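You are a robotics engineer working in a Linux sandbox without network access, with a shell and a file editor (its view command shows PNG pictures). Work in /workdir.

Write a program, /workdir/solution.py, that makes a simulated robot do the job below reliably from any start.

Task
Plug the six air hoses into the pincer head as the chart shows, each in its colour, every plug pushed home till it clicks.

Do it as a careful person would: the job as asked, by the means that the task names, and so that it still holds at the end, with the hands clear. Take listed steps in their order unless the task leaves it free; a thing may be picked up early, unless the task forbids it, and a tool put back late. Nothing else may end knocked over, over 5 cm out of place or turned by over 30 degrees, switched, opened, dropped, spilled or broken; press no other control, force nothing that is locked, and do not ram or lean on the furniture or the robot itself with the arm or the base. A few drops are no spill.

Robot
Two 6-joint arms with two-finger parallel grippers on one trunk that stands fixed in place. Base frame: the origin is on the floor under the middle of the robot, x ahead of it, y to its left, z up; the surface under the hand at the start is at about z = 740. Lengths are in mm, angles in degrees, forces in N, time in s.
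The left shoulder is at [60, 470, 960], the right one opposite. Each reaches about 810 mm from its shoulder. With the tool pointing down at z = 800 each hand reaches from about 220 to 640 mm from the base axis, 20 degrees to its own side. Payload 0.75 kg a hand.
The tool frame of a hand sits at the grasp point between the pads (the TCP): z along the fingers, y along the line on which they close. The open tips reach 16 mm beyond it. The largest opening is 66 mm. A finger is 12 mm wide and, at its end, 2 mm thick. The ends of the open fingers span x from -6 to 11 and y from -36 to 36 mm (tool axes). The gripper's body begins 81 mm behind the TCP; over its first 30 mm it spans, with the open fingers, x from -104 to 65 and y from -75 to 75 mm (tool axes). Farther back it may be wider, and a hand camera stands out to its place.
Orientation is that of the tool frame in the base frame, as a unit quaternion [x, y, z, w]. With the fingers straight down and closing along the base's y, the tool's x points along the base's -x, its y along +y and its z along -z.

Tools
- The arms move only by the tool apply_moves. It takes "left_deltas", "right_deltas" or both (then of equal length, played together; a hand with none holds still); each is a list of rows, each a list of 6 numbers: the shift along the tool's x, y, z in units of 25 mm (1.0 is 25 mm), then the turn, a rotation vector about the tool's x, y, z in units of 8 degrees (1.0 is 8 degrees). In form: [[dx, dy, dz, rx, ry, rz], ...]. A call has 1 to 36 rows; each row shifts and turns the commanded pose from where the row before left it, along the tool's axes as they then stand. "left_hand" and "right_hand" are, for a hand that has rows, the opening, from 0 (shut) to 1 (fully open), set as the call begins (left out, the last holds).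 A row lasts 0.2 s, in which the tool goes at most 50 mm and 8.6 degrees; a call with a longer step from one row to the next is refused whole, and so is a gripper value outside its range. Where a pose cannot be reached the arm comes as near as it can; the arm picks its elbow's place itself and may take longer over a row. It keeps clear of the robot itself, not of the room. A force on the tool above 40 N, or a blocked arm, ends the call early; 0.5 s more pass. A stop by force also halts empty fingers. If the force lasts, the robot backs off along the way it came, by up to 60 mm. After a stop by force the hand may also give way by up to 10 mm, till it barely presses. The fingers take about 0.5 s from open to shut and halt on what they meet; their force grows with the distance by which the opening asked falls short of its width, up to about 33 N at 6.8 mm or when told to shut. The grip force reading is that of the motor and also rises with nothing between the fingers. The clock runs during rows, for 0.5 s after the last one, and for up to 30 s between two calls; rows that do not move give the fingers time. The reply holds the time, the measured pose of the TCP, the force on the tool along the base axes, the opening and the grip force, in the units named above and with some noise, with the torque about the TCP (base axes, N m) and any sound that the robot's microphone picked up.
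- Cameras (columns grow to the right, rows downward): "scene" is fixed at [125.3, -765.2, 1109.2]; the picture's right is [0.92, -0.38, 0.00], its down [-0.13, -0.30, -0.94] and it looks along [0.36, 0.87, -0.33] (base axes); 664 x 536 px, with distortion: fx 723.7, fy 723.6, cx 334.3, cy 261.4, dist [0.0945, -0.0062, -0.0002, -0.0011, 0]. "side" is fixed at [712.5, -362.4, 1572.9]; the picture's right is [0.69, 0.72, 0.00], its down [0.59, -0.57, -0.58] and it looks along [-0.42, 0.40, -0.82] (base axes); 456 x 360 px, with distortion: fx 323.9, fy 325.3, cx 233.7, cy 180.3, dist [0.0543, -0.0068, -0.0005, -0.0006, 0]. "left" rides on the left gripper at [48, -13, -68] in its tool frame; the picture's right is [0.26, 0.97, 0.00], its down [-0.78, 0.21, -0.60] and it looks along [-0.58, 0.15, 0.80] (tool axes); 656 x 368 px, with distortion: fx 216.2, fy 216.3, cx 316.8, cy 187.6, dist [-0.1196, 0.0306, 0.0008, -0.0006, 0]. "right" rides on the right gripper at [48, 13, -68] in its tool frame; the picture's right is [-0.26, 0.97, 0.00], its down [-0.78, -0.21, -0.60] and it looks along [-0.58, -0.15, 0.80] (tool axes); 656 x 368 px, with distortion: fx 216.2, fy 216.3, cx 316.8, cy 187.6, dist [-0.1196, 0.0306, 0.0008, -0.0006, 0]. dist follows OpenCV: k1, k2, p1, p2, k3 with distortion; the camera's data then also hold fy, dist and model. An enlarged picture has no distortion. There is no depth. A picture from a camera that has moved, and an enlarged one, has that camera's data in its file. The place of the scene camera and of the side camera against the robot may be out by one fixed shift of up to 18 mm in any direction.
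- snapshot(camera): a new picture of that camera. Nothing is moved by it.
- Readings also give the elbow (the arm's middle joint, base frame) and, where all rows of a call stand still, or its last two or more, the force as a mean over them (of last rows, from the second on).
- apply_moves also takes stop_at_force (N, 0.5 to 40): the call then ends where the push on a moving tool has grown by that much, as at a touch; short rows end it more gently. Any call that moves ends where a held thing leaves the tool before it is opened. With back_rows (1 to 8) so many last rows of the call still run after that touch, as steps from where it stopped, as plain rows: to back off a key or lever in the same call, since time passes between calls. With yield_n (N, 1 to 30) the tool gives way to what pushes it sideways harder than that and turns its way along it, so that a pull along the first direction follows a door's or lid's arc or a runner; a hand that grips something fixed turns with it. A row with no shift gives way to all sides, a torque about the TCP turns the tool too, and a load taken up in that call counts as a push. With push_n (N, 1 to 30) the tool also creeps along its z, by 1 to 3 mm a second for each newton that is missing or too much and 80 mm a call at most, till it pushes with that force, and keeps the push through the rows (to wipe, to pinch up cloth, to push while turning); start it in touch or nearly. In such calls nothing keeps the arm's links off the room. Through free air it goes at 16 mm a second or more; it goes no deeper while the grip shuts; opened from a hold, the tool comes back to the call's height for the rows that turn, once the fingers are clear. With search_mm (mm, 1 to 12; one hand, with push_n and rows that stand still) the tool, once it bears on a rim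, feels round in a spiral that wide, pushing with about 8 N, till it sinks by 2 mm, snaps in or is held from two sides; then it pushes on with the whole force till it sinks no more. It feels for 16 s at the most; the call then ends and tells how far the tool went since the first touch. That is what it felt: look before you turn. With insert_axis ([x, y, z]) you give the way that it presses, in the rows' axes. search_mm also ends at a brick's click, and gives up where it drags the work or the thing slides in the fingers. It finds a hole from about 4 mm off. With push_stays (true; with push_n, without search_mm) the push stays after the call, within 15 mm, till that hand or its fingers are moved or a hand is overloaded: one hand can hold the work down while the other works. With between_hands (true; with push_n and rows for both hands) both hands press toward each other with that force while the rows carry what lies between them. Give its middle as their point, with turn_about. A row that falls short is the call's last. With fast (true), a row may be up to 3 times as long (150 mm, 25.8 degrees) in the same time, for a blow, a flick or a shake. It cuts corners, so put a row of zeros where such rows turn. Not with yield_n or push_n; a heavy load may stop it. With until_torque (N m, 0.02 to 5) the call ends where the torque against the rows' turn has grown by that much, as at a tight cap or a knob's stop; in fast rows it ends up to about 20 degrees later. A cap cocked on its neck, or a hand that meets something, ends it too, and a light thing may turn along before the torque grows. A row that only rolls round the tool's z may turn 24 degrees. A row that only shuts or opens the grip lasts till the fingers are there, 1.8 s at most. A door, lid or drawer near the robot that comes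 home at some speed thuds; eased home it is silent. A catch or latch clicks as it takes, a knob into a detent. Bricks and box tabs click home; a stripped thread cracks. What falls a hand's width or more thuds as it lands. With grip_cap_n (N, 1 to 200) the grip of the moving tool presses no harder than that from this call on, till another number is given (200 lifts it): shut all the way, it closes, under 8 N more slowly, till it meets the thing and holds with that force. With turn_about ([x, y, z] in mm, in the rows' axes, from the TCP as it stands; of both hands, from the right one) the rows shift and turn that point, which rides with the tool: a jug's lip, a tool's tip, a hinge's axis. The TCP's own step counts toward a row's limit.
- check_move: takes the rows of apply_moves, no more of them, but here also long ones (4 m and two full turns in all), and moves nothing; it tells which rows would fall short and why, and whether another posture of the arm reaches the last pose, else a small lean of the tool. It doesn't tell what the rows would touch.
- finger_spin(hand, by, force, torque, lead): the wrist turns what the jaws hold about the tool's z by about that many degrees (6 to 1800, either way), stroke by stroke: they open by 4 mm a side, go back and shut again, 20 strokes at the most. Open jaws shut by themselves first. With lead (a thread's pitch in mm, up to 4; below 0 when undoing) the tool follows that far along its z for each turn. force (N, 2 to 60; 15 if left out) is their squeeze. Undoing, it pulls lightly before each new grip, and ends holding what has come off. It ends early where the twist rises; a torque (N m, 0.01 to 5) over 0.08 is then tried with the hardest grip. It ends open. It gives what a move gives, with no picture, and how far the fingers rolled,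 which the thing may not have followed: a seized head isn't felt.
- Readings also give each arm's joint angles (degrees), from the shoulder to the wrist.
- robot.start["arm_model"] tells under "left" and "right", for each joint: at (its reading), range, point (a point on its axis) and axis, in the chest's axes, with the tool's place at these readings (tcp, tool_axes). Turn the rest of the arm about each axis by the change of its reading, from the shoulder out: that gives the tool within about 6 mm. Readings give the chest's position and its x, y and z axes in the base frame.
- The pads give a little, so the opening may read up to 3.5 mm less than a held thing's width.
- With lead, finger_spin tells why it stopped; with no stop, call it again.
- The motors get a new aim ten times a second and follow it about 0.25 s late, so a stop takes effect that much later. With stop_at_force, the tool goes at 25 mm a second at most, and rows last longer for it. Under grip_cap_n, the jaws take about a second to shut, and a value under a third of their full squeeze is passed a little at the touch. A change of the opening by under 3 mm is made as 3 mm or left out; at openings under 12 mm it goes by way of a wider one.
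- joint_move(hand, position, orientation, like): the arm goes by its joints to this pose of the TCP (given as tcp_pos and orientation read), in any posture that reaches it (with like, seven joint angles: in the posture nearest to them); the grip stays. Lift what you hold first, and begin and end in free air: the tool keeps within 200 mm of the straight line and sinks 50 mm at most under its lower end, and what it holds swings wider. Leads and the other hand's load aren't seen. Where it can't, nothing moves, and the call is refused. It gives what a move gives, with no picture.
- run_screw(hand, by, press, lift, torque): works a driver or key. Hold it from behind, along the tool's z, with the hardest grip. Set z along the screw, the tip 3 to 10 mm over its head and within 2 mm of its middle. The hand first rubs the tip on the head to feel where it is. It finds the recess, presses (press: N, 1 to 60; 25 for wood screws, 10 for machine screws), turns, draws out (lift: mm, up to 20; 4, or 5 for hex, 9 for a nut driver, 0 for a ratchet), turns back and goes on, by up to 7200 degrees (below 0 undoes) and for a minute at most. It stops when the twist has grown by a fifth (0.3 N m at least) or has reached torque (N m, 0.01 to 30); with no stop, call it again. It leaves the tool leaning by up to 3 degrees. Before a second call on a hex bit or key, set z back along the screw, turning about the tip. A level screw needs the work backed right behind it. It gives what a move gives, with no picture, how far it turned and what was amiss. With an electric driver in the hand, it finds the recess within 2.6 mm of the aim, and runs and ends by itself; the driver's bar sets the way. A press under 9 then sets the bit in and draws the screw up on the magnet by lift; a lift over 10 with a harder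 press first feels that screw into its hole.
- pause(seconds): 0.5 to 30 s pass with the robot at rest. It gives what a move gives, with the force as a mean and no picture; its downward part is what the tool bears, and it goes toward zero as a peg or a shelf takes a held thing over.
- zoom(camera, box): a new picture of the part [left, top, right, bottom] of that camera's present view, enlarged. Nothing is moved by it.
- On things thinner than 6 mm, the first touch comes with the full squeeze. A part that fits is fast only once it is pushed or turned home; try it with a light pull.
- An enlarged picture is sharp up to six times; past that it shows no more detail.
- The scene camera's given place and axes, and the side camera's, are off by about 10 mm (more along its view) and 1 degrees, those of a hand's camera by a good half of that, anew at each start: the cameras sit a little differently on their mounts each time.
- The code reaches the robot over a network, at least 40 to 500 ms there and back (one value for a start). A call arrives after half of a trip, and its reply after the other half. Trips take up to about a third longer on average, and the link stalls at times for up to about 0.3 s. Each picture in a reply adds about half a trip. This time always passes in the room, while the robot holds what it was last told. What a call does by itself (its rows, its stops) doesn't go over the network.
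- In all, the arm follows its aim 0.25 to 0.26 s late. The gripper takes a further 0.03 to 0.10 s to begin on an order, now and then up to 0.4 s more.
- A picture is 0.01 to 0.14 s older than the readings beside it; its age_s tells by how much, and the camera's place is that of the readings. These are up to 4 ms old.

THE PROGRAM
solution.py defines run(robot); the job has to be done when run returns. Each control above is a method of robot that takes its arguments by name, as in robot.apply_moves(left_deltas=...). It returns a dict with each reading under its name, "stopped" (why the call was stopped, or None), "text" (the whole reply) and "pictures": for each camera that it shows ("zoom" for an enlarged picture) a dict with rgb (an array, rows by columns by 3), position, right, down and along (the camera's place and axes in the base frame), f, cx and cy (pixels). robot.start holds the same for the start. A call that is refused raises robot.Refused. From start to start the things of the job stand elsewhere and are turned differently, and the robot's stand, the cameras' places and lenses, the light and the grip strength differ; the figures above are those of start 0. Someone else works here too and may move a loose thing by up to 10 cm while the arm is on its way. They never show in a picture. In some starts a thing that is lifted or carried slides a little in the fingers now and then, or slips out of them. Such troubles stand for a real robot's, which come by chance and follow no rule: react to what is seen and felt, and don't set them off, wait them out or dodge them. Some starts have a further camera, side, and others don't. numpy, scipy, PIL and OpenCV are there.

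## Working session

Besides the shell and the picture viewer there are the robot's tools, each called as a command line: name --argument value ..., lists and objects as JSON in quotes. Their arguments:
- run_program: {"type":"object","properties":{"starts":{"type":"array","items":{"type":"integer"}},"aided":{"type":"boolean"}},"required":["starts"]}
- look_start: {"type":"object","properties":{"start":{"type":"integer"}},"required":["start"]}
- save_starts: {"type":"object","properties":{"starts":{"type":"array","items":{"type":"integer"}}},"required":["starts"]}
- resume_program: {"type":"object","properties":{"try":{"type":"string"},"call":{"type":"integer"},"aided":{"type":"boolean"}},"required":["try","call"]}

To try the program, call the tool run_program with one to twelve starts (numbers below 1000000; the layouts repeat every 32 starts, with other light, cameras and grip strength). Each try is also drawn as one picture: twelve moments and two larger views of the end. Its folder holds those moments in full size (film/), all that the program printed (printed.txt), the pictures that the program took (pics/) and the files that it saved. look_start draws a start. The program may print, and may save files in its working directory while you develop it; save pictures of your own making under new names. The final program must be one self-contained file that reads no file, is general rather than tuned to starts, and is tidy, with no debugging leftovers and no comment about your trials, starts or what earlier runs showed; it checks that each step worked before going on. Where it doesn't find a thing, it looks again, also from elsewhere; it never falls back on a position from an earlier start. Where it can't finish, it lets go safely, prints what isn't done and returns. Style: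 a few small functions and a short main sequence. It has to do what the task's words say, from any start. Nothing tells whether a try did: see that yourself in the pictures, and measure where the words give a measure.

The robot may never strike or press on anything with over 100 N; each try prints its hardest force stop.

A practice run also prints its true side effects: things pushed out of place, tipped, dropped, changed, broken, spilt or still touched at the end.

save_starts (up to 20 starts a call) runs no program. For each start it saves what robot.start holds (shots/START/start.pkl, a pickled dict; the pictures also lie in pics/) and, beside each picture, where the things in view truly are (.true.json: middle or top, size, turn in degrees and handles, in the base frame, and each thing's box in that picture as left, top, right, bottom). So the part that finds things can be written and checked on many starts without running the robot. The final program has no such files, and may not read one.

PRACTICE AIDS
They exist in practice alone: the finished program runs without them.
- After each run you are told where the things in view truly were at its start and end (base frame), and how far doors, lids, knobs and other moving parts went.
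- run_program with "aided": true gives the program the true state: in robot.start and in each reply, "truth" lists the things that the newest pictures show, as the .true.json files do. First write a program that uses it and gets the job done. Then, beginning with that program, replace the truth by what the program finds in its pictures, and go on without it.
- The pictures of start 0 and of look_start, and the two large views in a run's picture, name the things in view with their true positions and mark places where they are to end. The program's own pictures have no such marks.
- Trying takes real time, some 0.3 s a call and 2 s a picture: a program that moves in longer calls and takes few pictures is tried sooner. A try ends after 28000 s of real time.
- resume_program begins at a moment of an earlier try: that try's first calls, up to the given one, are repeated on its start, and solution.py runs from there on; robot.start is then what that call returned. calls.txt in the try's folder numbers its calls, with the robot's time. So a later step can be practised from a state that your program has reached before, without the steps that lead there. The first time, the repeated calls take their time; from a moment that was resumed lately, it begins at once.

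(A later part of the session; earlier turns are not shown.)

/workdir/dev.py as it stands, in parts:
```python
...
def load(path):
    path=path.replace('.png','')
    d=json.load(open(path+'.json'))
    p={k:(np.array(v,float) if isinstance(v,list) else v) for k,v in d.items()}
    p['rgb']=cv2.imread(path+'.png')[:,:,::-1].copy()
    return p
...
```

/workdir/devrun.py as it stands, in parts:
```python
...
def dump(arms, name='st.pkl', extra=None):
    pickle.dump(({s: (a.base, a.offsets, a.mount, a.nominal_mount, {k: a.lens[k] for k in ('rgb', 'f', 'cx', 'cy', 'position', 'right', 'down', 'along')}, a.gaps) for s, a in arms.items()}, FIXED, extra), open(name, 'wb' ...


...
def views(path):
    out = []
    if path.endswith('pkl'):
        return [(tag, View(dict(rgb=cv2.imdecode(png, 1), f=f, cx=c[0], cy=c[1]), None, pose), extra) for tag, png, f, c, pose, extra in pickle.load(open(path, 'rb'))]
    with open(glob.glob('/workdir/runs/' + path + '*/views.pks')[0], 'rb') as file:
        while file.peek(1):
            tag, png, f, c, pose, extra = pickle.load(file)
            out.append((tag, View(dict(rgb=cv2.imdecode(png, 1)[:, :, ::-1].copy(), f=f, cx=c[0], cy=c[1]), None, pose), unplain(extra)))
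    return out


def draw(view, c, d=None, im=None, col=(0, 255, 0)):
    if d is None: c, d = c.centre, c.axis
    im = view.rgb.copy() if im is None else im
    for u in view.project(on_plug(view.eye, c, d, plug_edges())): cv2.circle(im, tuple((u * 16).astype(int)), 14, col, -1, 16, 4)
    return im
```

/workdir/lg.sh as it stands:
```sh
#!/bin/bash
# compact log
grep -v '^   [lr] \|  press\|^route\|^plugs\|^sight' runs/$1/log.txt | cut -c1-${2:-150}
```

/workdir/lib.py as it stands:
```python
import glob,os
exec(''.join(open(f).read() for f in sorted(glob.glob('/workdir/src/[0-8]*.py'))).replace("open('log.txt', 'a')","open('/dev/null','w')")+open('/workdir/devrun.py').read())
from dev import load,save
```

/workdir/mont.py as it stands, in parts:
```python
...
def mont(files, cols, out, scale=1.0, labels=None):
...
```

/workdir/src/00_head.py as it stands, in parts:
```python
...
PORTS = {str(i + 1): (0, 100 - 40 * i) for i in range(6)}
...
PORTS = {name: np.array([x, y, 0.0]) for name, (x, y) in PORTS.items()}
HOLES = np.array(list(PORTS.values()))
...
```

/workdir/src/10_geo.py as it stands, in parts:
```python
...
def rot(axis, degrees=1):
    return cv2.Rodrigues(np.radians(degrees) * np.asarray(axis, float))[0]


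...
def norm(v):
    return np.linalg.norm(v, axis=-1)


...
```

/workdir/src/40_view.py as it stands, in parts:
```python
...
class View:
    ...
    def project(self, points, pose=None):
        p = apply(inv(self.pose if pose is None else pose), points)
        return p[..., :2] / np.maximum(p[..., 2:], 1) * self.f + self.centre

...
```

```bash
cd /workdir; awk '/PORT 6 left/{c++} c>=1' runs/030_start9/log.txt | cut -c1-190 | head -50
```

```text
PORT 6 left -60 235
   l 1494.7 p [ -2.8 -92.7 166.9] e [1.1 1.2 0. ] F [-6.1 10.6 -0.5] q [58 53 40  2 41 -3] w 12.3 
   r 1494.7 p [ -83.7 -154.9  235.2] e [-1.4 -0.3  6.9] F [4.5 1.7 0.2] q [ 30 -14 127  48  34 -68] w 28.3 
held [ 7.1 -0.1 16.2] tip [22.7 -0.  30.3] ang 42.2 0.3 [0.39, 0.41, 0.42]
   l 1500.0 p [ -1.8 -97.9  58. ] e [ 1.6 -4.2  4.9] F [-2.5  3.6  2.4] q [58 60 47  4 25 -5] w 12.3 
   l 1502.4 p [  4.7 -91.9  48.1] e [8.1 1.7 8. ] F [1.5 0.2 4.9] q [57 60 50  6 21 -7] w 12.3 
   l 1504.6 p [  1.2 -91.2  45.7] e [4.6 2.5 5.5] F [2.1 1.  6.3] q [58 60 50  6 23 -7] w 12.3 
   l 1506.8 p [  0.6 -92.2  44.7] e [4.  1.5 4.6] F [-0.6  2.6  8.2] q [58 60 49  5 23 -6] w 12.3 
   l 1509.2 p [ -0.3 -92.3  44.1] e [3.1 1.3 4. ] F [-3.9  7.  10. ] q [58 60 49  5 23 -6] w 12.3 
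   l 1511.4 p [ -6.6 -97.9  40.9] e [-3.2 -4.2  0.8] F [0.  1.9 7.5] q [59 61 49  5 23 -6] w 12.3 
above [-3.1 -4.4  3.8]
   l 1513.9 p [ -8.8 -98.6  36.5] e [-5.4 -5.   2.4] F [ 4.8 -5.9  8.8] q [59 61 50  6 22 -7] w 12.3 
   l 1515.6 p [ -9.9 -96.9  36.8] e [-3.5 -7.6 14.3] F [ 2.5 -5.6 11.2] q [59 60 50  6 22 -7] w 12.3 
     press 4 sunk 0.4
   l 1517.2 p [-10.  -96.3  36.7] e [ -0.5 -11.7  26.7] F [ 0.3 -0.3 16. ] q [59 60 50  5 23 -6] w 12.4 
     press 8 sunk 0.5
   l 1518.8 p [-10.3 -95.4  36.7] e [  2.4 -15.7  39.5] F [  8.  -14.2  19.4] q [59 60 50  6 23 -7] w 12.3 
     press 12 sunk 0.5
   l 1520.5 p [-10.4 -95.6  36.6] e [-6.9 -1.9 -0.1] F [ 0.  -0.6  8.3] q [59 60 50  6 22 -6] w 12.3 
     press 0 sunk 0.6
started [-7.1 -1.8 -0.6]
TROUBLE the plug did not enter port 6
   l 1523.2 p [-15.3 -86.   42.5] e [ -5.    9.6 -44.1] F [ 1.1 -0.9 -3.9] q [59 59 50  5 29 -6] w 12.3 
PORT 6 left -60 235
route left 7 lift 81.0 81.0 6.0
   l 1526.8 p [ -4.8 -94.2 189.6] e [-1.4 -0.6 22.5] F [-8.2 13.1 -2.1] q [58 50 41  3 39 -3] w 12.3 
   r 1526.8 p [ -84.6 -154.6  229.2] e [-2.3 -0.   0.8] F [-3.6 -0.7 -0.3] q [ 29 -14 128  50  35 -70] w 28.3 
held [ 6.9  0.2 16.6] tip [22.1  0.6 31. ] ang 43.4 1.1 [0.4, 0.4, 0.4]
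   l 1532.5 p [ -4.1 -95.1  55.6] e [-0.6 -1.5  2.2] F [-5.3  8.1  1.6] q [58 60 47  6 27 -6] w 12.3 
   l 1534.8 p [  4.3 -91.6  43.9] e [7.9 2.  3.5] F [-1.9  3.5  2.2] q [57 61 47  6 26 -6] w 12.3 
   l 1537.1 p [ -4.  -95.3  42.6] e [-0.4 -1.7  2.2] F [ 0.9 -2.9  2.4] q [58 61 48  6 25 -6] w 12.3 
   l 1539.4 p [ -1.6 -91.5  38.8] e [ 1.9  2.1 -1.6] F [-2.   4.1  2.3] q [58 61 48  6 25 -7] w 12.3 
   l 1541.8 p [ -3.5 -91.6  38.1] e [ 0.1  2.  -2.3] F [-6.6 10.2  2.9] q [58 61 48  6 25 -7] w 12.3 
   l 1544.3 p [ -3.7 -91.9  38.3] e [-0.2  1.7 -2.1] F [-5.8 11.2  3.1] q [58 61 48  7 26 -6] w 12.3 
above [-0.5  2.   0.8]
   l 1546.5 p [ -3.6 -96.9  37.7] e [-0.  -3.3  3.4] F [1.6 0.6 1.9] q [58 61 48  6 24 -7] w 12.3 
   l 1548.2 p [ -5.  -96.3  36.5] e [ 1.5 -7.  12.7] F [  8.  -13.6   5.3] q [58 61 48  7 24 -7] w 12.3 
     press 4 sunk 0.9
   l 1549.9 p [ -5.8 -95.4  36.5] e [  3.8 -10.8  26.6] F [ 3.6 -4.9  9.4] q [58 61 48  7 25 -7] w 12.3 
     press 8 sunk 0.9
   l 1551.5 p [ -5.8 -94.9  36.5] e [  7.1 -15.1  39.2] F [ 6.5 -7.7 13.2] q [58 61 48  8 25 -8] w 12.3 
     press 12 sunk 0.9
   l 1553.1 p [ -5.9 -94.9  36.3] e [-2.4 -1.3 -0.2] F [-1.   1.9  2.2] q [58 61 48  7 25 -7] w 12.3 
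     press 0 sunk 1.1
started [-2.6 -1.4 -1.1]
TROUBLE the plug did not enter port 6
   l 1555.9 p [ -9.  -89.7  56.8] e [ -3.1   5.2 -29.5] F [ 0.   0.6 -4.2] q [58 59 47  6 31 -6] w 12.3 
PORT 6 left -60 238
route left 6 lift 64.0 64.0 4.0
   l 1559.2 p [ -6.  -94.7 192.6] e [-2.4 -1.1 25.3] F [-3.6  6.3 -0.3] q [58 51 39  5 42 -4] w 12.4 
```

```bash
cd /workdir; awk '/PORT TOE red right 60/{c++} c>=1' runs/030_start1/log.txt | cut -c1-190 | head -42
```

```text
PORT TOE red right 60 9
   r 264.4 p [ 60.8   2.1 167.8] e [-4.8  4.  -0.3] F [-4.  -4.9  0.8] q [ 50  50  44  11  39 -16] w 12.5 
   l 264.4 p [-29.   49.  238.6] e [-6.7  0.2  0.4] F [-5.4  2.2 -1.2] q [ 31  -1 111  46  35 -63] w 12.5 
held [10.9  0.4 13.2] tip [26.9  0.5 26.8] ang 40.4 0.3 [0.52, 0.55, 0.55]
   r 270.1 p [67.   0.5 57.9] e [1.3 3.3 4. ] F [0.9 1.8 2.2] q [ 50  57  52  19  22 -24] w 12.5 
   r 272.4 p [71.8 -7.  41.6] e [ 6.  -4.2  0.7] F [0.1 0.2 1.8] q [ 49  58  54  24  20 -29] w 12.5 
   r 274.8 p [65.5 -2.6 37.1] e [-0.3  0.2 -3.8] F [-3.9 -4.3  2.3] q [ 50  58  54  20  20 -26] w 12.5 
   r 277.3 p [65.4 -3.8 36.9] e [-0.4 -1.  -4. ] F [3.8 2.3 0.3] q [ 50  58  54  21  20 -27] w 12.5 
   r 279.8 p [66.9 -2.9 43.7] e [ 1.2 -0.1  2.9] F [0.  0.1 2.2] q [ 50  58  54  21  20 -27] w 12.5 
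   r 282.0 p [64.8 -2.3 41.8] e [-0.9  0.5  1. ] F [-4.2 -4.1  1.9] q [ 50  58  54  21  21 -27] w 12.5 
above [-1.   0.3  4. ]
   r 284.5 p [65.9 -1.3 37.1] e [0.1 1.4 2.3] F [-3.9 -2.4  4.1] q [ 50  59  54  23  19 -28] w 12.5 
   r 286.2 p [65.9 -1.2 37. ] e [ 4.   5.  13.3] F [2.3 2.2 7.6] q [ 50  59  54  23  19 -29] w 12.5 
     press 4 sunk 0.9
   r 287.9 p [65.7 -1.4 36.7] e [ 7.9  8.4 25.7] F [ 4.   3.2 10.9] q [ 50  59  54  23  19 -29] w 12.5 
     press 8 sunk 1.1
   r 289.6 p [65.2 -2.8 36.2] e [11.6 10.8 37.5] F [ 2.3  1.8 15.4] q [ 49  59  54  23  20 -29] w 12.5 
     press 12 sunk 1.6
   r 291.3 p [64.8 -2.2 36.7] e [-1.   0.6  0.5] F [ 0.5 -0.7  1.9] q [ 50  58  54  23  20 -29] w 12.5 
     press 0 sunk 1.1
started [-0.9  0.6 -1.1]
TROUBLE the plug did not enter port TOE red
   r 294.1 p [61.4 -8.5 57.4] e [ -3.4  -6.3 -29.3] F [2.7 2.4 0.3] q [ 50  55  55  18  24 -23] w 12.5 
PORT TOE red right 70 9
   r 297.1 p [ 63.   -1.  168.5] e [-3.3  1.9  0.6] F [-0.5  0.4  0. ] q [ 47  51  42  26  42 -35] w 12.5 
   l 297.1 p [-25.2  49.6 237.6] e [-3.   0.7 -0.6] F [-5.   2.5 -1.5] q [ 31   0 111  46  36 -63] w 12.2 
held [ 9.3 -0.3 13.8] tip [22.6 -0.5 30.1] ang 50.7 -0.6 [0.54, 0.54, 0.54]
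   r 302.8 p [75.6 -2.  75.7] e [ 9.2 -0.5 22.2] F [-9.8 -9.2  1. ] q [ 47  66  27  19  50 -30] w 12.5 
   r 305.1 p [67.1  1.1 45.2] e [0.8 2.5 4.6] F [0.6 0.7 1.8] q [ 48  68  29  18  47 -29] w 12.5 
   r 307.3 p [67.  -2.7 37.3] e [ 0.7 -1.2 -3.3] F [-0.6 -1.7  3.3] q [ 48  68  30  19  47 -30] w 12.5 
   r 309.8 p [69.9 -4.6 37. ] e [ 3.5 -3.2 -3.5] F [8.2 6.7 4.3] q [ 47  68  30  19  47 -31] w 12.5 
   r 312.1 p [62.1 -0.8 38.7] e [-4.3  0.7 -1.8] F [-9.8 -9.8  1.6] q [ 48  67  31  19  47 -30] w 12.5 
   r 314.6 p [65.9 -1.6 39.5] e [-0.5 -0.2 -1.1] F [3.7 3.2 1.6] q [ 48  67  31  19  46 -31] w 12.5 
above [-0.3 -0.2  1.9]
   r 316.9 p [65.1  0.2 40.1] e [-1.3  1.7  5.6] F [-8.4 -9.4  2.7] q [ 48  68  29  20  47 -31] w 12.5 
   r 318.6 p [65.3 -0.4 36.9] e [2.  4.6 9.7] F [3.4 1.8 7.4] q [ 48  68  29  20  47 -31] w 12.5 
     press 4 sunk 0.6
   r 320.3 p [64.4 -1.9 36.6] e [ 4.3  6.9 24.2] F [-15.8 -16.1   7.9] q [ 48  68  29  19  48 -30] w 12.5 
     press 8 sunk 1.0
   r 322.0 p [65.2 -0.4 35.8] e [ 8.4 12.2 35.3] F [ 1.5  2.  13.7] q [ 48  68  30  19  47 -31] w 12.5 
     press 12 sunk 1.8
   r 323.7 p [66.4 -0.7 36.2] e [0.1 0.7 0.4] F [-3.3 -4.4  2.6] q [ 48  68  30  19  46 -31] w 12.5 
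```

```bash
cd /workdir; grep -l search_mm -r old runs/*/*.py runs/*/calls.txt 2>/dev/null | head -20; ls old runs/030_start1; cat mont.py truth.py | head -60; cat dev.py
```

```text
runs/010_start6/solution.py
runs/022_start6/solution.py
old:
cal0.py
exp0.py
kin.py
vis0.py
vis1.py

runs/030_start1:
calls.txt
film
film.png
log.txt
pics
printed.txt
solution.py
st.pkl
views.pks
import sys, cv2, numpy as np
def mont(files, cols, out, scale=1.0, labels=None):
    ims=[cv2.imread(f) if isinstance(f,str) else f for f in files]
    h=max(i.shape[0] for i in ims); w=max(i.shape[1] for i in ims)
    rows=(len(ims)+cols-1)//cols
    M=np.zeros((rows*h,cols*w,3),np.uint8)
    for k,i in enumerate(ims):
        i=i.copy()
        if labels: cv2.putText(i,str(labels[k]),(5,20),0,0.7,(0,255,255),2)
        M[k//cols*h:k//cols*h+i.shape[0],k%cols*w:k%cols*w+i.shape[1]]=i
    if scale!=1: M=cv2.resize(M,None,fx=scale,fy=scale,interpolation=cv2.INTER_AREA if scale<1 else cv2.INTER_CUBIC)
    cv2.imwrite(out,M)
import json,glob,numpy as np
def things(n):
    o={}
    for f in glob.glob(f'/workdir/shots/{n}/pics/*.true.json'):
        for t in json.load(open(f))['things']: o[tuple(t['centre'])]=t
    return list(o.values())
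def plugs(n):
    th=things(n); hs=[t for t in th if 'air' in t['name']]; o=[]
    for t in th:
        if 'plug' in t['name']:
            c=np.array(t['centre']); y=np.radians(t['yaw']); d=np.array([np.sin(y),-np.cos(y),0])
            hh=min(hs,key=lambda h:np.linalg.norm(np.array(h['centre'])-c)); side='left' if hh['centre'][1]>c[1] else 'right'
            if (d[1]>0)!=(side=='right'): d=-d
            o.append((side,t['name'].split()[0],c,d))
    return o
import json, cv2, numpy as np
def load(path):
    path=path.replace('.png','')
    d=json.load(open(path+'.json'))
    p={k:(np.array(v,float) if isinstance(v,list) else v) for k,v in d.items()}
    p['rgb']=cv2.imread(path+'.png')[:,:,::-1].copy()
    return p
def save(name,rgb,s=1):
    im=np.clip(rgb,0,255).astype(np.uint8)
    if im.ndim==3: im=im[:,:,::-1]
    if s!=1: im=cv2.resize(im,None,fx=s,fy=s,interpolation=cv2.INTER_CUBIC)
    cv2.imwrite(name,im)
```

```bash
cd /workdir; cat > t.py <<'E'
from lib import *
from mont import mont
import sys
ims=[];lab=[]
for run in ('030_start1','030_start9','030_start28'):
    for tag,v,ex in views(run):
        if tag=='above':
            im=draw(v,ex[0])
            for h in HOLES:
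                for a in range(0,360,30):
                    u=v.project(h+3.5*rot(Z,a)@X); cv2.circle(im,tuple((u*16).astype(int)),10,(255,255,0),-1,16,4)
            ims.append(im[:,:,::-1]); lab.append(run[4:]+' '+[k for k,p in PORTS.items() if norm(p-ex[1])<1][0])
print(len(ims),ims[0].shape,lab)
pickle.dump((ims,lab),open('/tmp/ims.pkl','wb'))
mont(ims[:6],2,'v/a.png',1,lab[:6])
E
python3 t.py
```

```text
22 (373, 656, 3) ['start9 TOE red', 'start9 3', 'start9 TOE blue', 'start9 5', 'start9 LEFT red', 'start9 2', 'start9 RIGHT red', 'start9 4', 'start9 LEFT blue', 'start9 1', 'start9 RIGHT blue', 'start9 6', 'start9 6', 'start9 6', 'start28 TOE red', 'start28 3', 'start28 TOE blue', 'start28 5', 'start28 LEFT red', 'start28 2', 'start28 2', 'start28 4']
```

```bash
cd /workdir; sed -i "s#glob.glob('/workdir/runs/' + path + '\*/views.pks')\[0\]#sorted(glob.glob('/workdir/runs/' + path + '*/views.pks'), key=len)[0]#" devrun.py; python3 t.py; grep -n "search_mm" -B8 -A8 runs/022_start6/solution.py | head -60; cat runs/022_start6/printed.txt | head -40
```

```text
27 (373, 656, 3) ['start1 TOE red', 'start1 TOE red', 'start1 TOE red', 'start1 3', 'start1 3', 'start9 TOE red', 'start9 3', 'start9 TOE blue', 'start9 5', 'start9 LEFT red', 'start9 2', 'start9 RIGHT red', 'start9 4', 'start9 LEFT blue', 'start9 1', 'start9 RIGHT blue', 'start9 6', 'start9 6', 'start9 6', 'start28 TOE red', 'start28 3', 'start28 TOE blue', 'start28 5', 'start28 LEFT red', 'start28 2', 'start28 2', 'start28 4']
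620-def run(robot):
621-    arms, (c, d, hole) = restore(robot, '/workdir/runs/021_start6/st2.pkl'); arm = arms['left']; eye = arms['right']; held = Plug('red', c, d, 1)
622-    tip = lambda: apply(arm.pose, held.at(TIP)) - hole
623-    def both(tag):
624-        log('TRY', tag, tip(), arm.force, arm.torque, arm.width, arm.reply['left_gripper_force'])
625-        keep(arm.look(apply(arm.pose, held.at(8)), 40), tag + 'o', arm.pose, held.centre, held.axis); keep(eye.look(hole + 10 * Z, 40), tag + 'e', arm.pose, held.centre, held.axis)
626-    arm.settle(upright(held, -90, hole + 1.5 * Z), 0.8, 4)
627-    both('a')
628:    arm.play([], still=5, push_n=12, search_mm=3, insert_axis=(-arm.pose[2, :3]).tolist()); both('b')
629:    arm.play([], still=5, push_n=20, search_mm=2, insert_axis=(-arm.pose[2, :3]).tolist()); both('c')
630:    arm.play([], still=5, push_n=30, search_mm=2, insert_axis=(-arm.pose[2, :3]).tolist()); both('d')
631-    arm.play([], opening=26, still=5); both('f')
```

View /workdir/v/a.png

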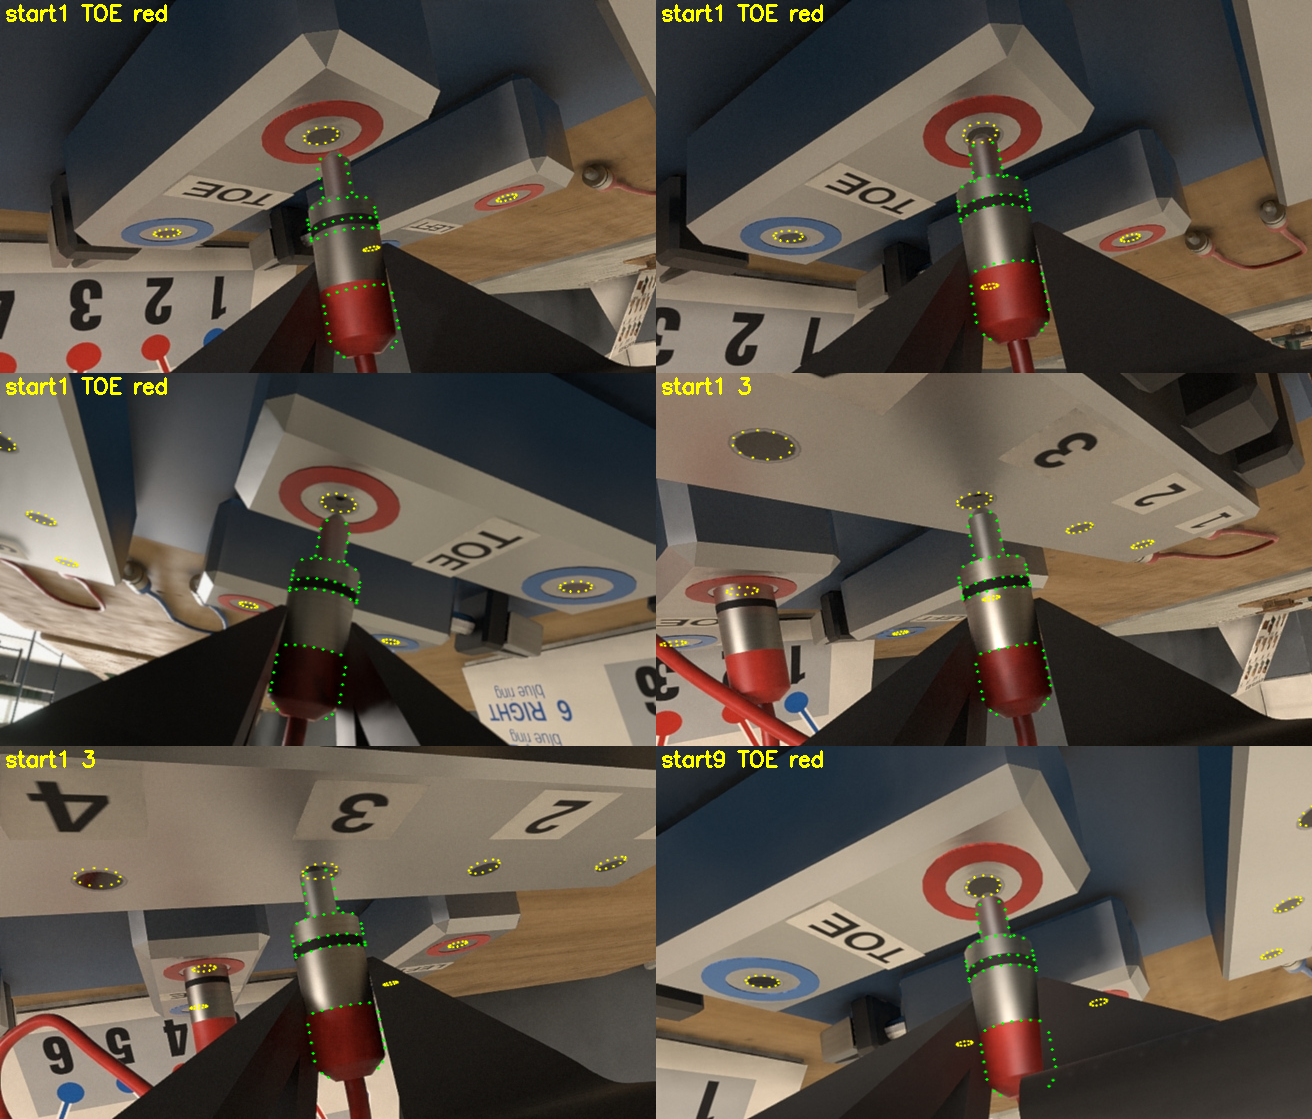

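```bash
cd /workdir; cut -c1-330 runs/022_start6/log.txt | head -40; cat runs/022_start6/printed.txt
```

```text
   l 243.9 p [66.  13.9 31.8] e [-0.3  3.8 -2.2] F [-4.6  7.1  5.5] q [ 46  46  81  70  34 -99] w 12.0 
   l 246.3 p [64.6 10.7 31.3] e [-1.7  0.6 -2.7] F [-4.   4.7  3.5] q [  46   46   80   71   34 -100] w 12.0 
   l 248.7 p [65.   9.6 32.4] e [-1.3 -0.5 -1.5] F [-4.7  5.   2.9] q [ 46  46  80  71  34 -99] w 12.2 
   l 251.1 p [66.  10.1 34. ] e [-0.3 -0.   0. ] F [-4.5  5.5  3.8] q [  46   46   80   71   34 -100] w 12.2 
TRY a [-0.3 -0.1  1.6] [-4.5  5.5  3.8] [ 0.   0.1 -0. ] 12.2 33.3
   l 270.4 p [66.  10.5 23.5] e [  0.    0.4 -10.5] F [-1.5  1.2  9.4] q [  46   48   82   80   34 -111] w 12.4  the left tool went since the first touch: [-0.7, 1.9, -4.6]
TRY b [ 0.3 -1.3 -8.4] [-1.5  1.2  9.4] [-0.3 -0.   0.1] 12.4 33.4
   l 288.9 p [66.  11.  22.1] e [-0.1  0.5 -1.5] F [ 0.7 -3.5  9.7] q [  46   48   82   82   34 -112] w 12.4  the left tool went since the first touch: [0.0, 0.2, -1.8]
TRY c [ 0.5 -1.  -9.8] [ 0.7 -3.5  9.7] [-0.3 -0.1  0.2] 12.4 33.4
   l 307.6 p [65.9 10.1 19.3] e [-0.1 -0.8 -2.7] F [ 3.5 -1.8  9.6] q [  46   47   83   83   31 -113] w 12.4  the left tool went since the first touch: [-0.6, -1.1, -2.6]
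TRY d [  0.9  -1.5 -12.6] [ 3.5 -1.8  9.6] [-0.2 -0.2  0.2] 12.4 32.4
   l 311.1 p [64.  10.8 17.7] e [-1.9  0.7 -1.7] F [6.1 0.3 8.8] q [  46   48   83   83   32 -113] w 25.2 
TRY f [ -1.3  -0.8 -14.3] [6.1 0.3 8.8] [ 0.  -0.1  0.1] 25.2 0.0
```

```bash
cd /workdir; for s in 0 3 6 18 21 28; do echo == $s; ./lg.sh 030_start$s 120 | grep -v "^near\|^shut\|^hanging\|^held\|^cal" | head -70 | tr '\n' '|' | cut -c1-2400; echo; done
```

```text
== 0
HOSE ('3', 'TOE red', 'left') 178.8|TROUBLE the fingers missed the plug|PORT TOE red right 90 5|above [ 0.1 -0.5  2.5]|started [ 0.1 -0.5 -7.7]|HOME TOE red|PORT 3 left -20 14|above [0.2 0.7 2.5]|started [-1.  -0.2 -7.2]|HOME 3|HOSE ('5', 'TOE blue', 'right') 378.4|TROUBLE the fingers missed the plug|PORT TOE blue right 90 28|above [-0.2  0.1  3.9]|started [-0.5  0.4 -7.4]|HOME TOE blue|PORT 5 left 0 26|above [0.2 0.4 2.8]|started [-0.2  0.2 -6.7]|HOME 5|HOSE ('2', 'LEFT red', 'right') 634.1|PORT LEFT red left -80 12|above [-0.1  0.   3.6]|started [ 0.2 -0.5 -7.3]|TROUBLE stopped in row 4 (left hand): the force on the tool passed its limit at 44 N (the readings are from after the st|PORT 2 right 10 81|above [-0.6 -0.1  2.7]|started [ 0.2  0.  -6.9]|HOME 2|HOSE ('4', 'RIGHT red', 'left') 801.0|TROUBLE the hose's free end was not seen|PORT RIGHT red right 90 20|above [-0.7 -0.1  2.3]|started [-0.1  0.7 -6.7]|HOME RIGHT red|PORT 4 left 0 123|above [ 0.1 -0.4  2.5]|started [ 0.4  0.1 -7.9]|HOME 4|HOSE ('1', 'LEFT blue', 'right') 997.6|PORT LEFT blue left -100 28|above [-0.4 -0.2  2.5]|started [-0.3 -0.4 -8. ]|HOME LEFT blue|PORT 1 right 30 139|above [0.7 0.  3.2]|started [ 0.1  0.2 -8. ]|HOME 1|HOSE ('6', 'RIGHT blue', 'left') 1191.1|TROUBLE the fingers missed the plug|PORT RIGHT blue right 100 31|above [ 0.1 -0.1  2.8]|started [-0.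   0.5 -7.9]|HOME RIGHT blue|PORT 6 left 0 83|above [-0.1 -0.6  2.7]|started [-0.  -0.3 -7.2]|TROUBLE the plug in port 6 did not click|

== 3
HOSE ('3', 'TOE red', 'left') 203.3|PORT TOE red right 90 5|above [ 0.7 -0.2  3.4]|started [-0.2  0.7 -8. ]|HOME TOE red|PORT 3 left -20 14|above [0.3 0.8 2.5]|started [-0.6 -0.1 -6.6]|HOME 3|HOSE ('5', 'TOE blue', 'right') 377.5|PORT TOE blue left -90 31|above [0.4 0.1 3.7]|started [ 0.1 -0.5 -6.7]|HOME TOE blue|PORT 5 right 90 14|above [ 0.3 -0.6  3. ]|started [ 0.2 -0.4 -6.9]|HOME 5|HOSE ('2', 'LEFT red', 'right') 546.4|TROUBLE the fingers missed the plug|TROUBLE the fingers missed the plug|TROUBLE the fingers missed the plug|TROUBLE the fingers missed the plug|TROUBLE the fingers missed the plug|TROUBLE the fingers missed the plug|

== 6
HOSE ('3', 'TOE red', 'left') 204.7|PORT TOE red right 90 4|above [0.3 0.2 2.5]|started [ 0.1  0.2 -7.5]|HOME TOE red|PORT 3 left -20 14|above [ 1.  -0.3  3.1]|started [-1.9  0.3 -7. ]|HOME 3|HOSE ('5', 'TOE blue', 'right') 385.6|TROUBLE the hose's free end was not seen|PORT TOE blue left -90 33|above [-0.1 -0.5  3.7]|started [ 0.4 -0.1 -7.6]|HOME TOE blue|PORT 5 right 90 14|above [-0.1 -0.3  2.9]|started [-0.2 -0.7 -7. ]|HOME 5|HOSE ('2', 'LEFT red', 'right') 610.9|TROUBLE the fingers missed the plug|PORT LEFT red left -90 12|above [ 0.2 -0.7  2.9]|started [ 0.3 -0.2 -7.6]|HOME LEFT red|PORT 2 right 0 74|above [0.3 0.3 2.5]|started [ 0.1  0.3 -7.1]|HOME 2|HOSE ('4', 'RIGHT red', 'left') 842.6|PORT RIGHT red right 90 19|above [-0.9  0.1  2.5]|started [ 0.   0.4 -8.1]|HOME RIGHT red|PORT 4 left 0 127|above [-0.5  1.3  1.7]|started [-0.   0.3 -7.6]|HOME 4|HOSE ('1', 'LEFT blue', 'right') 1040.0|PORT LEFT blue left -100 30|above [0.4 0.2 3.7]|started [-0.2 -0.2 -6.8]|HOME LEFT blue|PORT 1 right 0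 80|above [ 0.6 -0.3  2.9]|started [-0.1  0.5 -6.7]|HOME 1|HOSE ('6', 'RIGHT blue', 'left') 1226.6|PORT RIGHT blue right 110 30|above [-0.6  0.2  2.4]|started [-0.3  0.4 -7.8]|HOME RIGHT blue|PORT 6 left -30 142|above [0.4 0.5 2.9]|started [ 0.  -0.1 -7.5]|HOME 6|

== 18
HOSE ('3', 'TOE red', 'left') 181.6|TROUBLE the hose's free end was not seen|TROUBLE stopped in row 34 (left hand): the held thing left the tool; the commanded pose is now the measured one|TROUBLE the hose's free end was not seen|TROUBLE the hose's free end was not seen|TROUBLE the hose's free end was not seen|TROUBLE the hose's free end was not seen|

== 21
HOSE ('3', 'TOE red', 'left') 171.4|TROUBLE the hose's free end was not seen|TROUBLE the fingers missed the plug|TROUBLE the hose's free end was not seen|TROUBLE the fingers missed the plug|TROUBLE the fingers missed the plug|TROUBLE the hose's free end was not seen|

== 28
HOSE ('3', 'TOE red', 'left') 157.6|PORT TOE red left -80 3|above [ 0.5 -0.1  3.4]|started [-0.1 -0.2 -6.6]|HOME TOE red|PORT 3 right 40 20|above [-0.1 -1.   1.8]|started [-0.4 -0.2 -7.7]|HOME 3|HOSE ('5', 'TOE blue', 'right') 415.7|PORT TOE blue left -90 32|above [-0.1 -0.6  2.4]|started [ 0.2 -0.7 -7.9]|HOME TOE blue|PORT 5 right 90 17|above [0.1 0.3 2.6]|started [-1.1  0.2 -7.6]|HOME 5|HOSE ('2', 'LEFT red', 'right') 638.2|PORT LEFT red left -70 12|above [-1.1  0.1  2.8]|started [-0.7  0.1 -7.3]|HOME LEFT red|PORT 2 right 60 155|above [-7.8  3.8  2.2]|started [-7.9  4.7 -0.6]|TROUBLE the plug did not enter port 2|PORT 2 right 60 150|above [-2.6  3.   0.9]|started [-4.4  1.2 -1. ]|TROUBLE the plug did not enter port 2|PORT 4 right 90 105|above [ 1.5 -1.4  3.9]|started [-0.1  0.6 -7.5]|PORT 2 left -70 53|TROUBLE stopped in row 2 (left hand): the force on the tool passed its limit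 at 40 N (the readings are from after the st|
```

```bash
cd /workdir; awk '/PORT 2 right 60 155/{c++} c>=1' runs/030_start28/log.txt | cut -c1-170 | head -28; awk '/PORT 2 left -70/{c++} c>=1' runs/030_start28/log.txt | cut -c1-250 | head -28;  python3 - <<'E'
import pickle,sys
sys.path.insert(0,'/workdir')
from mont import mont
ims,lab=pickle.load(open('/tmp/ims.pkl','rb'))
i=[16,17,24,25]
mont([ims[k] for k in i],2,'/workdir/v/a.png',1,[lab[k] for k in i])
E
```

```text
PORT 2 right 60 155
   r 763.7 p [ -7.4  55.3 167.4] e [-5.6  2.3  0.5] F [ -7.2 -11.8  -0.9] q [60 55 35  1 43 -2] w 12.2 
   l 763.7 p [-92.1 127.3 232.6] e [-1.2  2.2  2.2] F [ 4.5 -1.7  1. ] q [ 26 -17 129  49  37 -71] w 28.6 
held [ 7.6 -0.  15.9] tip [23.1  0.3 30. ] ang 42.1 1.0 [0.51, 0.51, 0.51]
   r 768.6 p [-0.2 57.4 61.8] e [3.4 3.1 8.6] F [0.8 0.4 1.8] q [60 61 44 -1 27  0] w 12.2 
   r 770.7 p [ 8.9 48.7 46.7] e [12.5 -5.6  6.4] F [-1.3 -5.3  5.3] q [59 62 45  0 25 -2] w 12.2 
   r 772.7 p [ 8.6 49.7 44.8] e [12.2 -4.7  4.5] F [ 2.9 -4.2  7.4] q [59 62 45 -1 25 -1] w 12.2 
   r 774.8 p [ 6.6 50.9 43.4] e [10.2 -3.4  3.1] F [5.7 0.9 6.8] q [59 62 45  0 24 -1] w 12.2 
   r 776.9 p [-0.4 50.4 39.2] e [ 3.2 -3.9 -1.1] F [-0.6 -9.6  6.1] q [60 62 46  0 25 -1] w 12.2 
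   r 778.9 p [-11.4  58.1  39.5] e [-7.7  3.7 -0.8] F [3.4 0.1 5.6] q [61 62 46  0 25 -1] w 12.2 
above [-7.8  3.8  2.2]
   r 781.1 p [-11.5  59.2  36.7] e [-7.9  4.9  2.5] F [-1.1 -2.8  7.6] q [61 63 45  0 24 -1] w 12.2 
   r 782.6 p [-10.9  58.9  36.9] e [-4.7  9.1 14.4] F [-5.8 -7.7 13.3] q [61 63 45  1 25 -2] w 12.2 
     press 4 sunk 0.4
   r 784.1 p [-11.1  59.1  36.9] e [-2.  14.1 27.3] F [-2.5 -5.8 15.9] q [61 63 45  0 25 -1] w 12.2 
     press 8 sunk 0.4
   r 785.5 p [-11.5  58.4  36.7] e [ 0.5 18.4 40. ] F [ 6.6 12.9 17. ] q [61 63 45  1 25 -1] w 12.2 
     press 12 sunk 0.6
   r 787.0 p [-11.1  58.8  36.7] e [-7.4  4.5 -0. ] F [-4.2 -8.6  8.6] q [61 63 45  1 25 -1] w 12.2 
     press 0 sunk 0.6
started [-7.9  4.7 -0.6]
TROUBLE the plug did not enter port 2
   r 789.3 p [-13.9  51.7  48. ] e [ -2.8  -7.  -38.7] F [ 3.1  4.3 -3.8] q [60 61 45  1 30 -1] w 12.2 
PORT 2 right 60 150
route right 6 lift 73.0 73.0 13.0
   r 792.4 p [ -7.5  56.1 187.4] e [-3.9  1.8 20.1] F [ -6.9 -11.   -1.1] q [60 54 35  0 43 -1] w 12.2 
   l 792.4 p [-92.2 127.1 230.1] e [-1.3  2.  -0.3] F [-4.1  2.  -1.3] q [ 26 -16 129  49  37 -71] w 28.6 
held [ 7.3 -0.1 16.7] tip [22.7  0.1 31. ] ang 43.0 0.6 [0.46, 0.47, 0.47]
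PORT 2 left -70 53
route left 36 lift 83.0 83.0 0.0
   l 870.8 p [-13.  -14.5  37.3] e [ -11.6  -78.2 -129.7] F [ 1.4 -0.9 -1.3] q [ 55  32 105 -76  25 100] w 12.2 stopped in row 2 (left hand): the force on the tool passed its limit at 40 N (the readings are from after the stop); the commanded pose is
   r 870.8 p [ -41.7 -104.4  197.3] e [  39.3 -120.7  -34.3] F [-1.6 -1.   0.5] q [ 42  28  78  50  56 -80] w 28.6 stopped in row 2 (left hand): the force on the tool passed its limit at 40 N (the readings are from after the stop); the commanded pose
TROUBLE stopped in row 2 (left hand): the force on the tool passed its limit at 40 N (the readings are from after the stop); the commanded pose is now the measured one
   l 873.3 p [-15.  -10.6  72.8] e [ -2.    3.9 -14.5] F [ 0.8 -0.7  0.3] q [ 55  27 104 -63  27  87] w 0.0 stopped in row 6 (left hand): the held thing left the tool; the commanded pose is now the measured one stops so far: 1, the hardest at 40 N st
```

View /workdir/v/a.png

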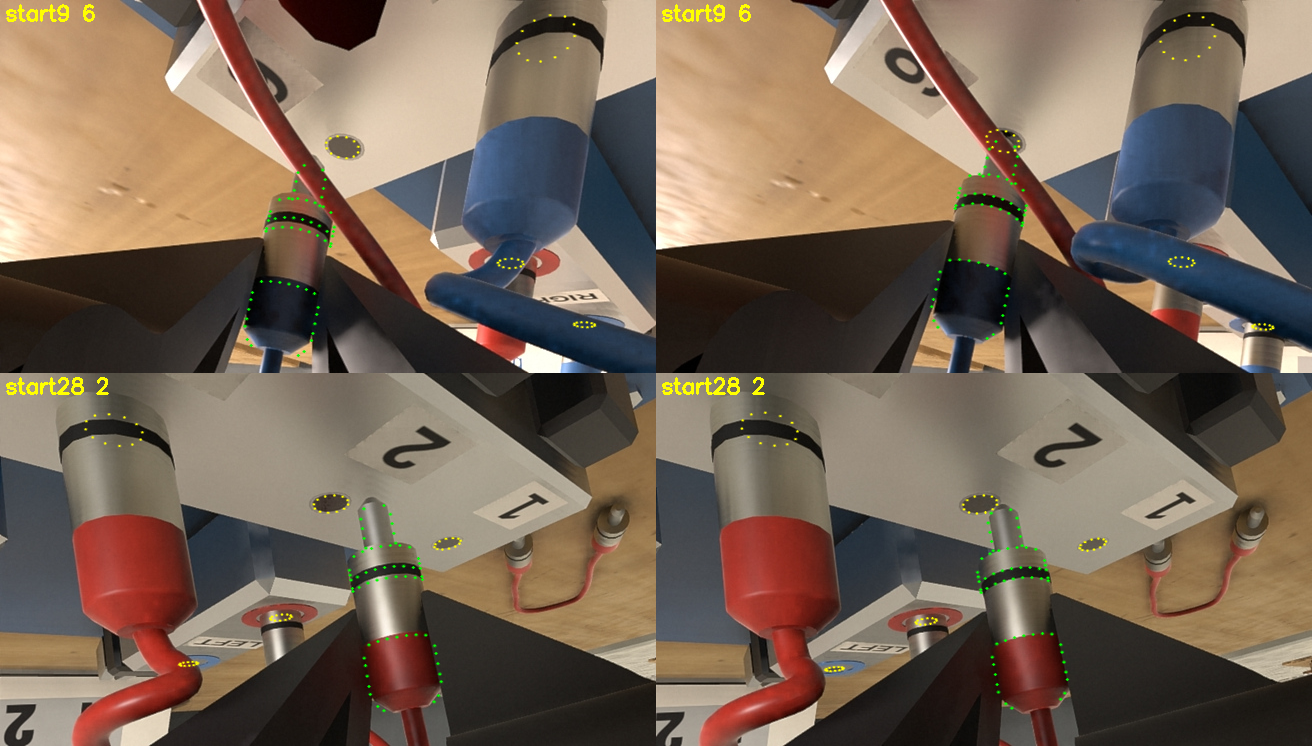

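```bash
cd /workdir; awk '/PORT 4 right 90/{c++} c>=1' runs/030_start28/log.txt | cut -c1-150 | tail -17|head -13; echo; awk '/PORT 6 left/{c++} c>=1' runs/030_start0/log.txt | grep -v press | cut -c1-150 | tail -42 | head -30
```

```text
   r 849.1 p [ -5.6 -64.7  84.7] e [ -4.    2.  -13.6] F [ 7.3  8.3 -3.4] q [ 46  44  69  43  45 -70] w 28.6 
route right 6 lift 39.0 39.0 0.0
   r 851.6 p [ -40.7 -103.1  195.1] e [ 0.6 -0.8  1. ] F [ 6.5  6.8 -0.4] q [ 42  29  78  50  56 -80] w 28.6 
route left 33 lift 50.0 0.0 50.0
   l 859.6 p [-41.8  -3.5  66.3] e [1.  0.9 0.4] F [-2.7  6.3  2. ] q [ 58  25 113 -88  28 116] w 32.3 
   l 861.3 p [-29.4 -12.7  50.2] e [-2.6 -2.4 -0.4] F [-3.8  3.4  3.7] q [ 57  29 110 -91  27 118] w 32.3 
   l 863.0 p [-14.2 -14.3  39.4] e [0.  0.5 0.9] F [-3.3  4.   3.7] q [ 56  32 108 -94  26 119] w 32.3 
   l 864.4 p [ -6.4 -20.9  30.2] e [-2.  -2.5  1. ] F [-3.8  3.4  4.2] q [ 55  34 105 -94  26 119] w 32.3 
   l 866.3 p [ -3.8 -18.7  29.5] e [ 2.6  2.2 -0.7] F [-5.6  5.5  4.7] q [ 55  34 105 -94  26 119] w 12.2 
shut [ 9.2  0.1 13.7] [7.4 0.  6.7]
   l 869.5 p [-13.1 -14.6  37.1] e [ -9.3   4.1 -52.4] F [ 13.9 -19.  -29.7] q [ 55  32 105 -76  25 100] w 12.2 
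PORT 2 left -70 53
route left 36 lift 83.0 83.0 0.0

   l 1358.5 p [  -9.9 -100.2   33. ] e [-0.1  0.2  1.2] F [-2.   7.6  4.5] q [ 80  57  68 -72  67 118] w 12.4  stops so far: 1, the hardest at 44 N
   l 1359.9 p [  -9.8 -100.4   31.1] e [ 1.9 -2.3  7.8] F [-1.8  6.   7.2] q [ 80  57  68 -73  67 118] w 12.4  stops so far: 1, the hardest at 44 N
   l 1361.4 p [  -9.3 -100.3   28.4] e [ 4.4 -4.6 15.6] F [-1.5  5.9 10.7] q [ 80  57  67 -72  67 118] w 12.4  stops so far: 1, the hardest at 44 N
   l 1362.7 p [  -9.4 -100.4   27.9] e [ 6.3 -7.3 26.4] F [-1.8  6.6 13.5] q [ 80  57  68 -72  67 118] w 12.4  left hand out of reach, approached as f
   l 1364.2 p [  -9.8 -100.7   27.7] e [ 0.  -0.3 -0.2] F [-0.1  6.5  0.4] q [ 80  57  67 -72  67 118] w 12.4  stops so far: 1, the hardest at 44 N
started [-0.  -0.3 -7.2]
   l 1365.6 p [  -8.9 -101.    29.8] e [ 0.9 -0.3  2. ] F [-0.6  6.6  1.2] q [ 80  57  68 -73  67 118] w 22.6  stops so far: 1, the hardest at 44 N
   l 1367.9 p [  -8.1 -100.1   58. ] e [0.3 0.  3.7] F [-0.9  7.5  3.1] q [ 80  54  68 -71  68 115] w 22.6  stops so far: 1, the hardest at 44 N
   l 1370.0 p [  -7.8 -100.    54.6] e [0.6 0.1 0.3] F [-1.2  7.9  3. ] q [ 80  54  68 -72  67 116] w 22.6  stops so far: 1, the hardest at 44 N
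   l 1371.7 p [  -8.2 -101.1   54.7] e [-0.4 -1.1  0.1] F [-1.2  8.7  2.8] q [ 80  54  68 -72  67 116] w 2.5  stops so far: 1, the hardest at 44 N
   l 1373.1 p [  -8.4 -101.8   53.1] e [ 3.3 -5.5 14.7] F [-1.5  7.9  8.8] q [ 79  54  68 -71  67 116] w 2.5  stops so far: 1, the hardest at 44 N
   l 1374.6 p [  -8.8 -102.7   50.7] e [  6.4 -10.6  29.1] F [-1.2  4.6 17.1] q [ 80  54  68 -71  67 116] w 2.5  stops so far: 1, the hardest at 44 N
   l 1376.1 p [  -8.8 -103.4   50.4] e [  9.5 -15.2  43.8] F [-0.5  4.3 23. ] q [ 80  54  68 -71  66 116] w 2.5  stops so far: 1, the hardest at 44 N
   l 1377.3 p [  -8.8 -103.5   50.4] e [ 12.3 -18.6  54.7] F [-0.8  5.2 27.5] q [ 79  54  68 -71  67 116] w 2.2  left hand out of reach, approached as
   l 1378.2 p [  -8.8 -103.6   50.3] e [ 15.1 -22.3  65. ] F [-1.   4.8 27.1] q [ 79  55  68 -71  67 116] w 2.2  left hand out of reach, approached as
   l 1379.1 p [  -8.8 -103.5   50.3] e [ 18.  -26.   75.3] F [-0.2  5.4 26.3] q [ 79  54  68 -71  66 116] w 2.2  left hand out of reach, approached as
   l 1380.6 p [  -8.3 -102.4   55.8] e [ 0.  -2.3  5.5] F [-0.6  7.4 -6.7] q [ 80  55  68 -73  68 116] w 2.2  stops so far: 1, the hardest at 44 N
   l 1382.0 p [  -6.5 -104.8   61.8] e [ 1.8 -2.5  6. ] F [-0.1  2.5 -3.5] q [ 80  55  68 -74  68 116] w 22.3  stops so far: 1, the hardest at 44 N
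   l 1384.1 p [  -7.5 -101.4   67.5] e [ 0.9 -1.4 13.2] F [-1.1  7.4  2.3] q [ 80  53  69 -72  68 116] w 22.3  stops so far: 1, the hardest at 44 N
   l 1386.2 p [ -7.4 -99.6  54.8] e [0.9 0.4 0.5] F [-1.8  8.5  2.8] q [ 79  54  69 -71  67 115] w 22.3  stops so far: 1, the hardest at 44 N
   l 1387.9 p [  -7.6 -100.3   54.9] e [-0.2 -0.7  0.1] F [-0.8  5.9  2.3] q [ 79  54  69 -72  67 116] w 2.2  stops so far: 1, the hardest at 44 N
   l 1389.3 p [  -8.2 -101.5   53.1] e [ 3.5 -5.2 14.5] F [-0.2  7.7  9.9] q [ 79  54  68 -71  67 116] w 2.2  stops so far: 1, the hardest at 44 N
   l 1390.8 p [  -8.4 -102.5   51.4] e [  6.8 -10.4  29.8] F [ 0.6  3.3 15.3] q [ 79  54  68 -71  67 116] w 2.2  stops so far: 1, the hardest at 44 N
   l 1392.3 p [  -8.7 -103.    50.4] e [  9.6 -14.7  43.2] F [-0.2  7.8 22.6] q [ 79  54  68 -71  67 116] w 2.2  stops so far: 1, the hardest at 44 N
   l 1393.6 p [  -8.6 -103.6   50. ] e [ 12.4 -18.8  54.3] F [ 1.3  5.  26.7] q [ 79  54  68 -71  66 116] w 2.2  left hand out of reach, approached as
   l 1394.4 p [  -8.5 -103.6   50. ] e [ 15.3 -22.4  65.1] F [-0.6  5.  27.2] q [ 79  54  68 -71  66 116] w 2.2  left hand out of reach, approached as
   l 1395.3 p [  -8.5 -103.6   50. ] e [ 18.2 -26.1  75.3] F [-0.8  4.3 26.8] q [ 79  55  68 -71  66 116] w 2.2  left hand out of reach, approached as
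   l 1396.8 p [  -8.4 -103.    56.1] e [-0.1 -2.9  6.1] F [-0.5  3.  -7.1] q [ 80  55  68 -72  68 116] w 2.2  stops so far: 1, the hardest at 44 N
   l 1398.2 p [  -6.4 -104.8   60.1] e [ 2.  -1.9  3.9] F [ 0.2  1.5 -3.4] q [ 80  55  67 -73  68 116] w 22.3  stops so far: 1, the hardest at 44 N
   l 1400.3 p [  -7.7 -102.2   70. ] e [ 0.6 -2.1 15.7] F [-1.5  6.8  2.3] q [ 80  52  68 -72  68 115] w 22.3  stops so far: 1, the hardest at 44 N
```

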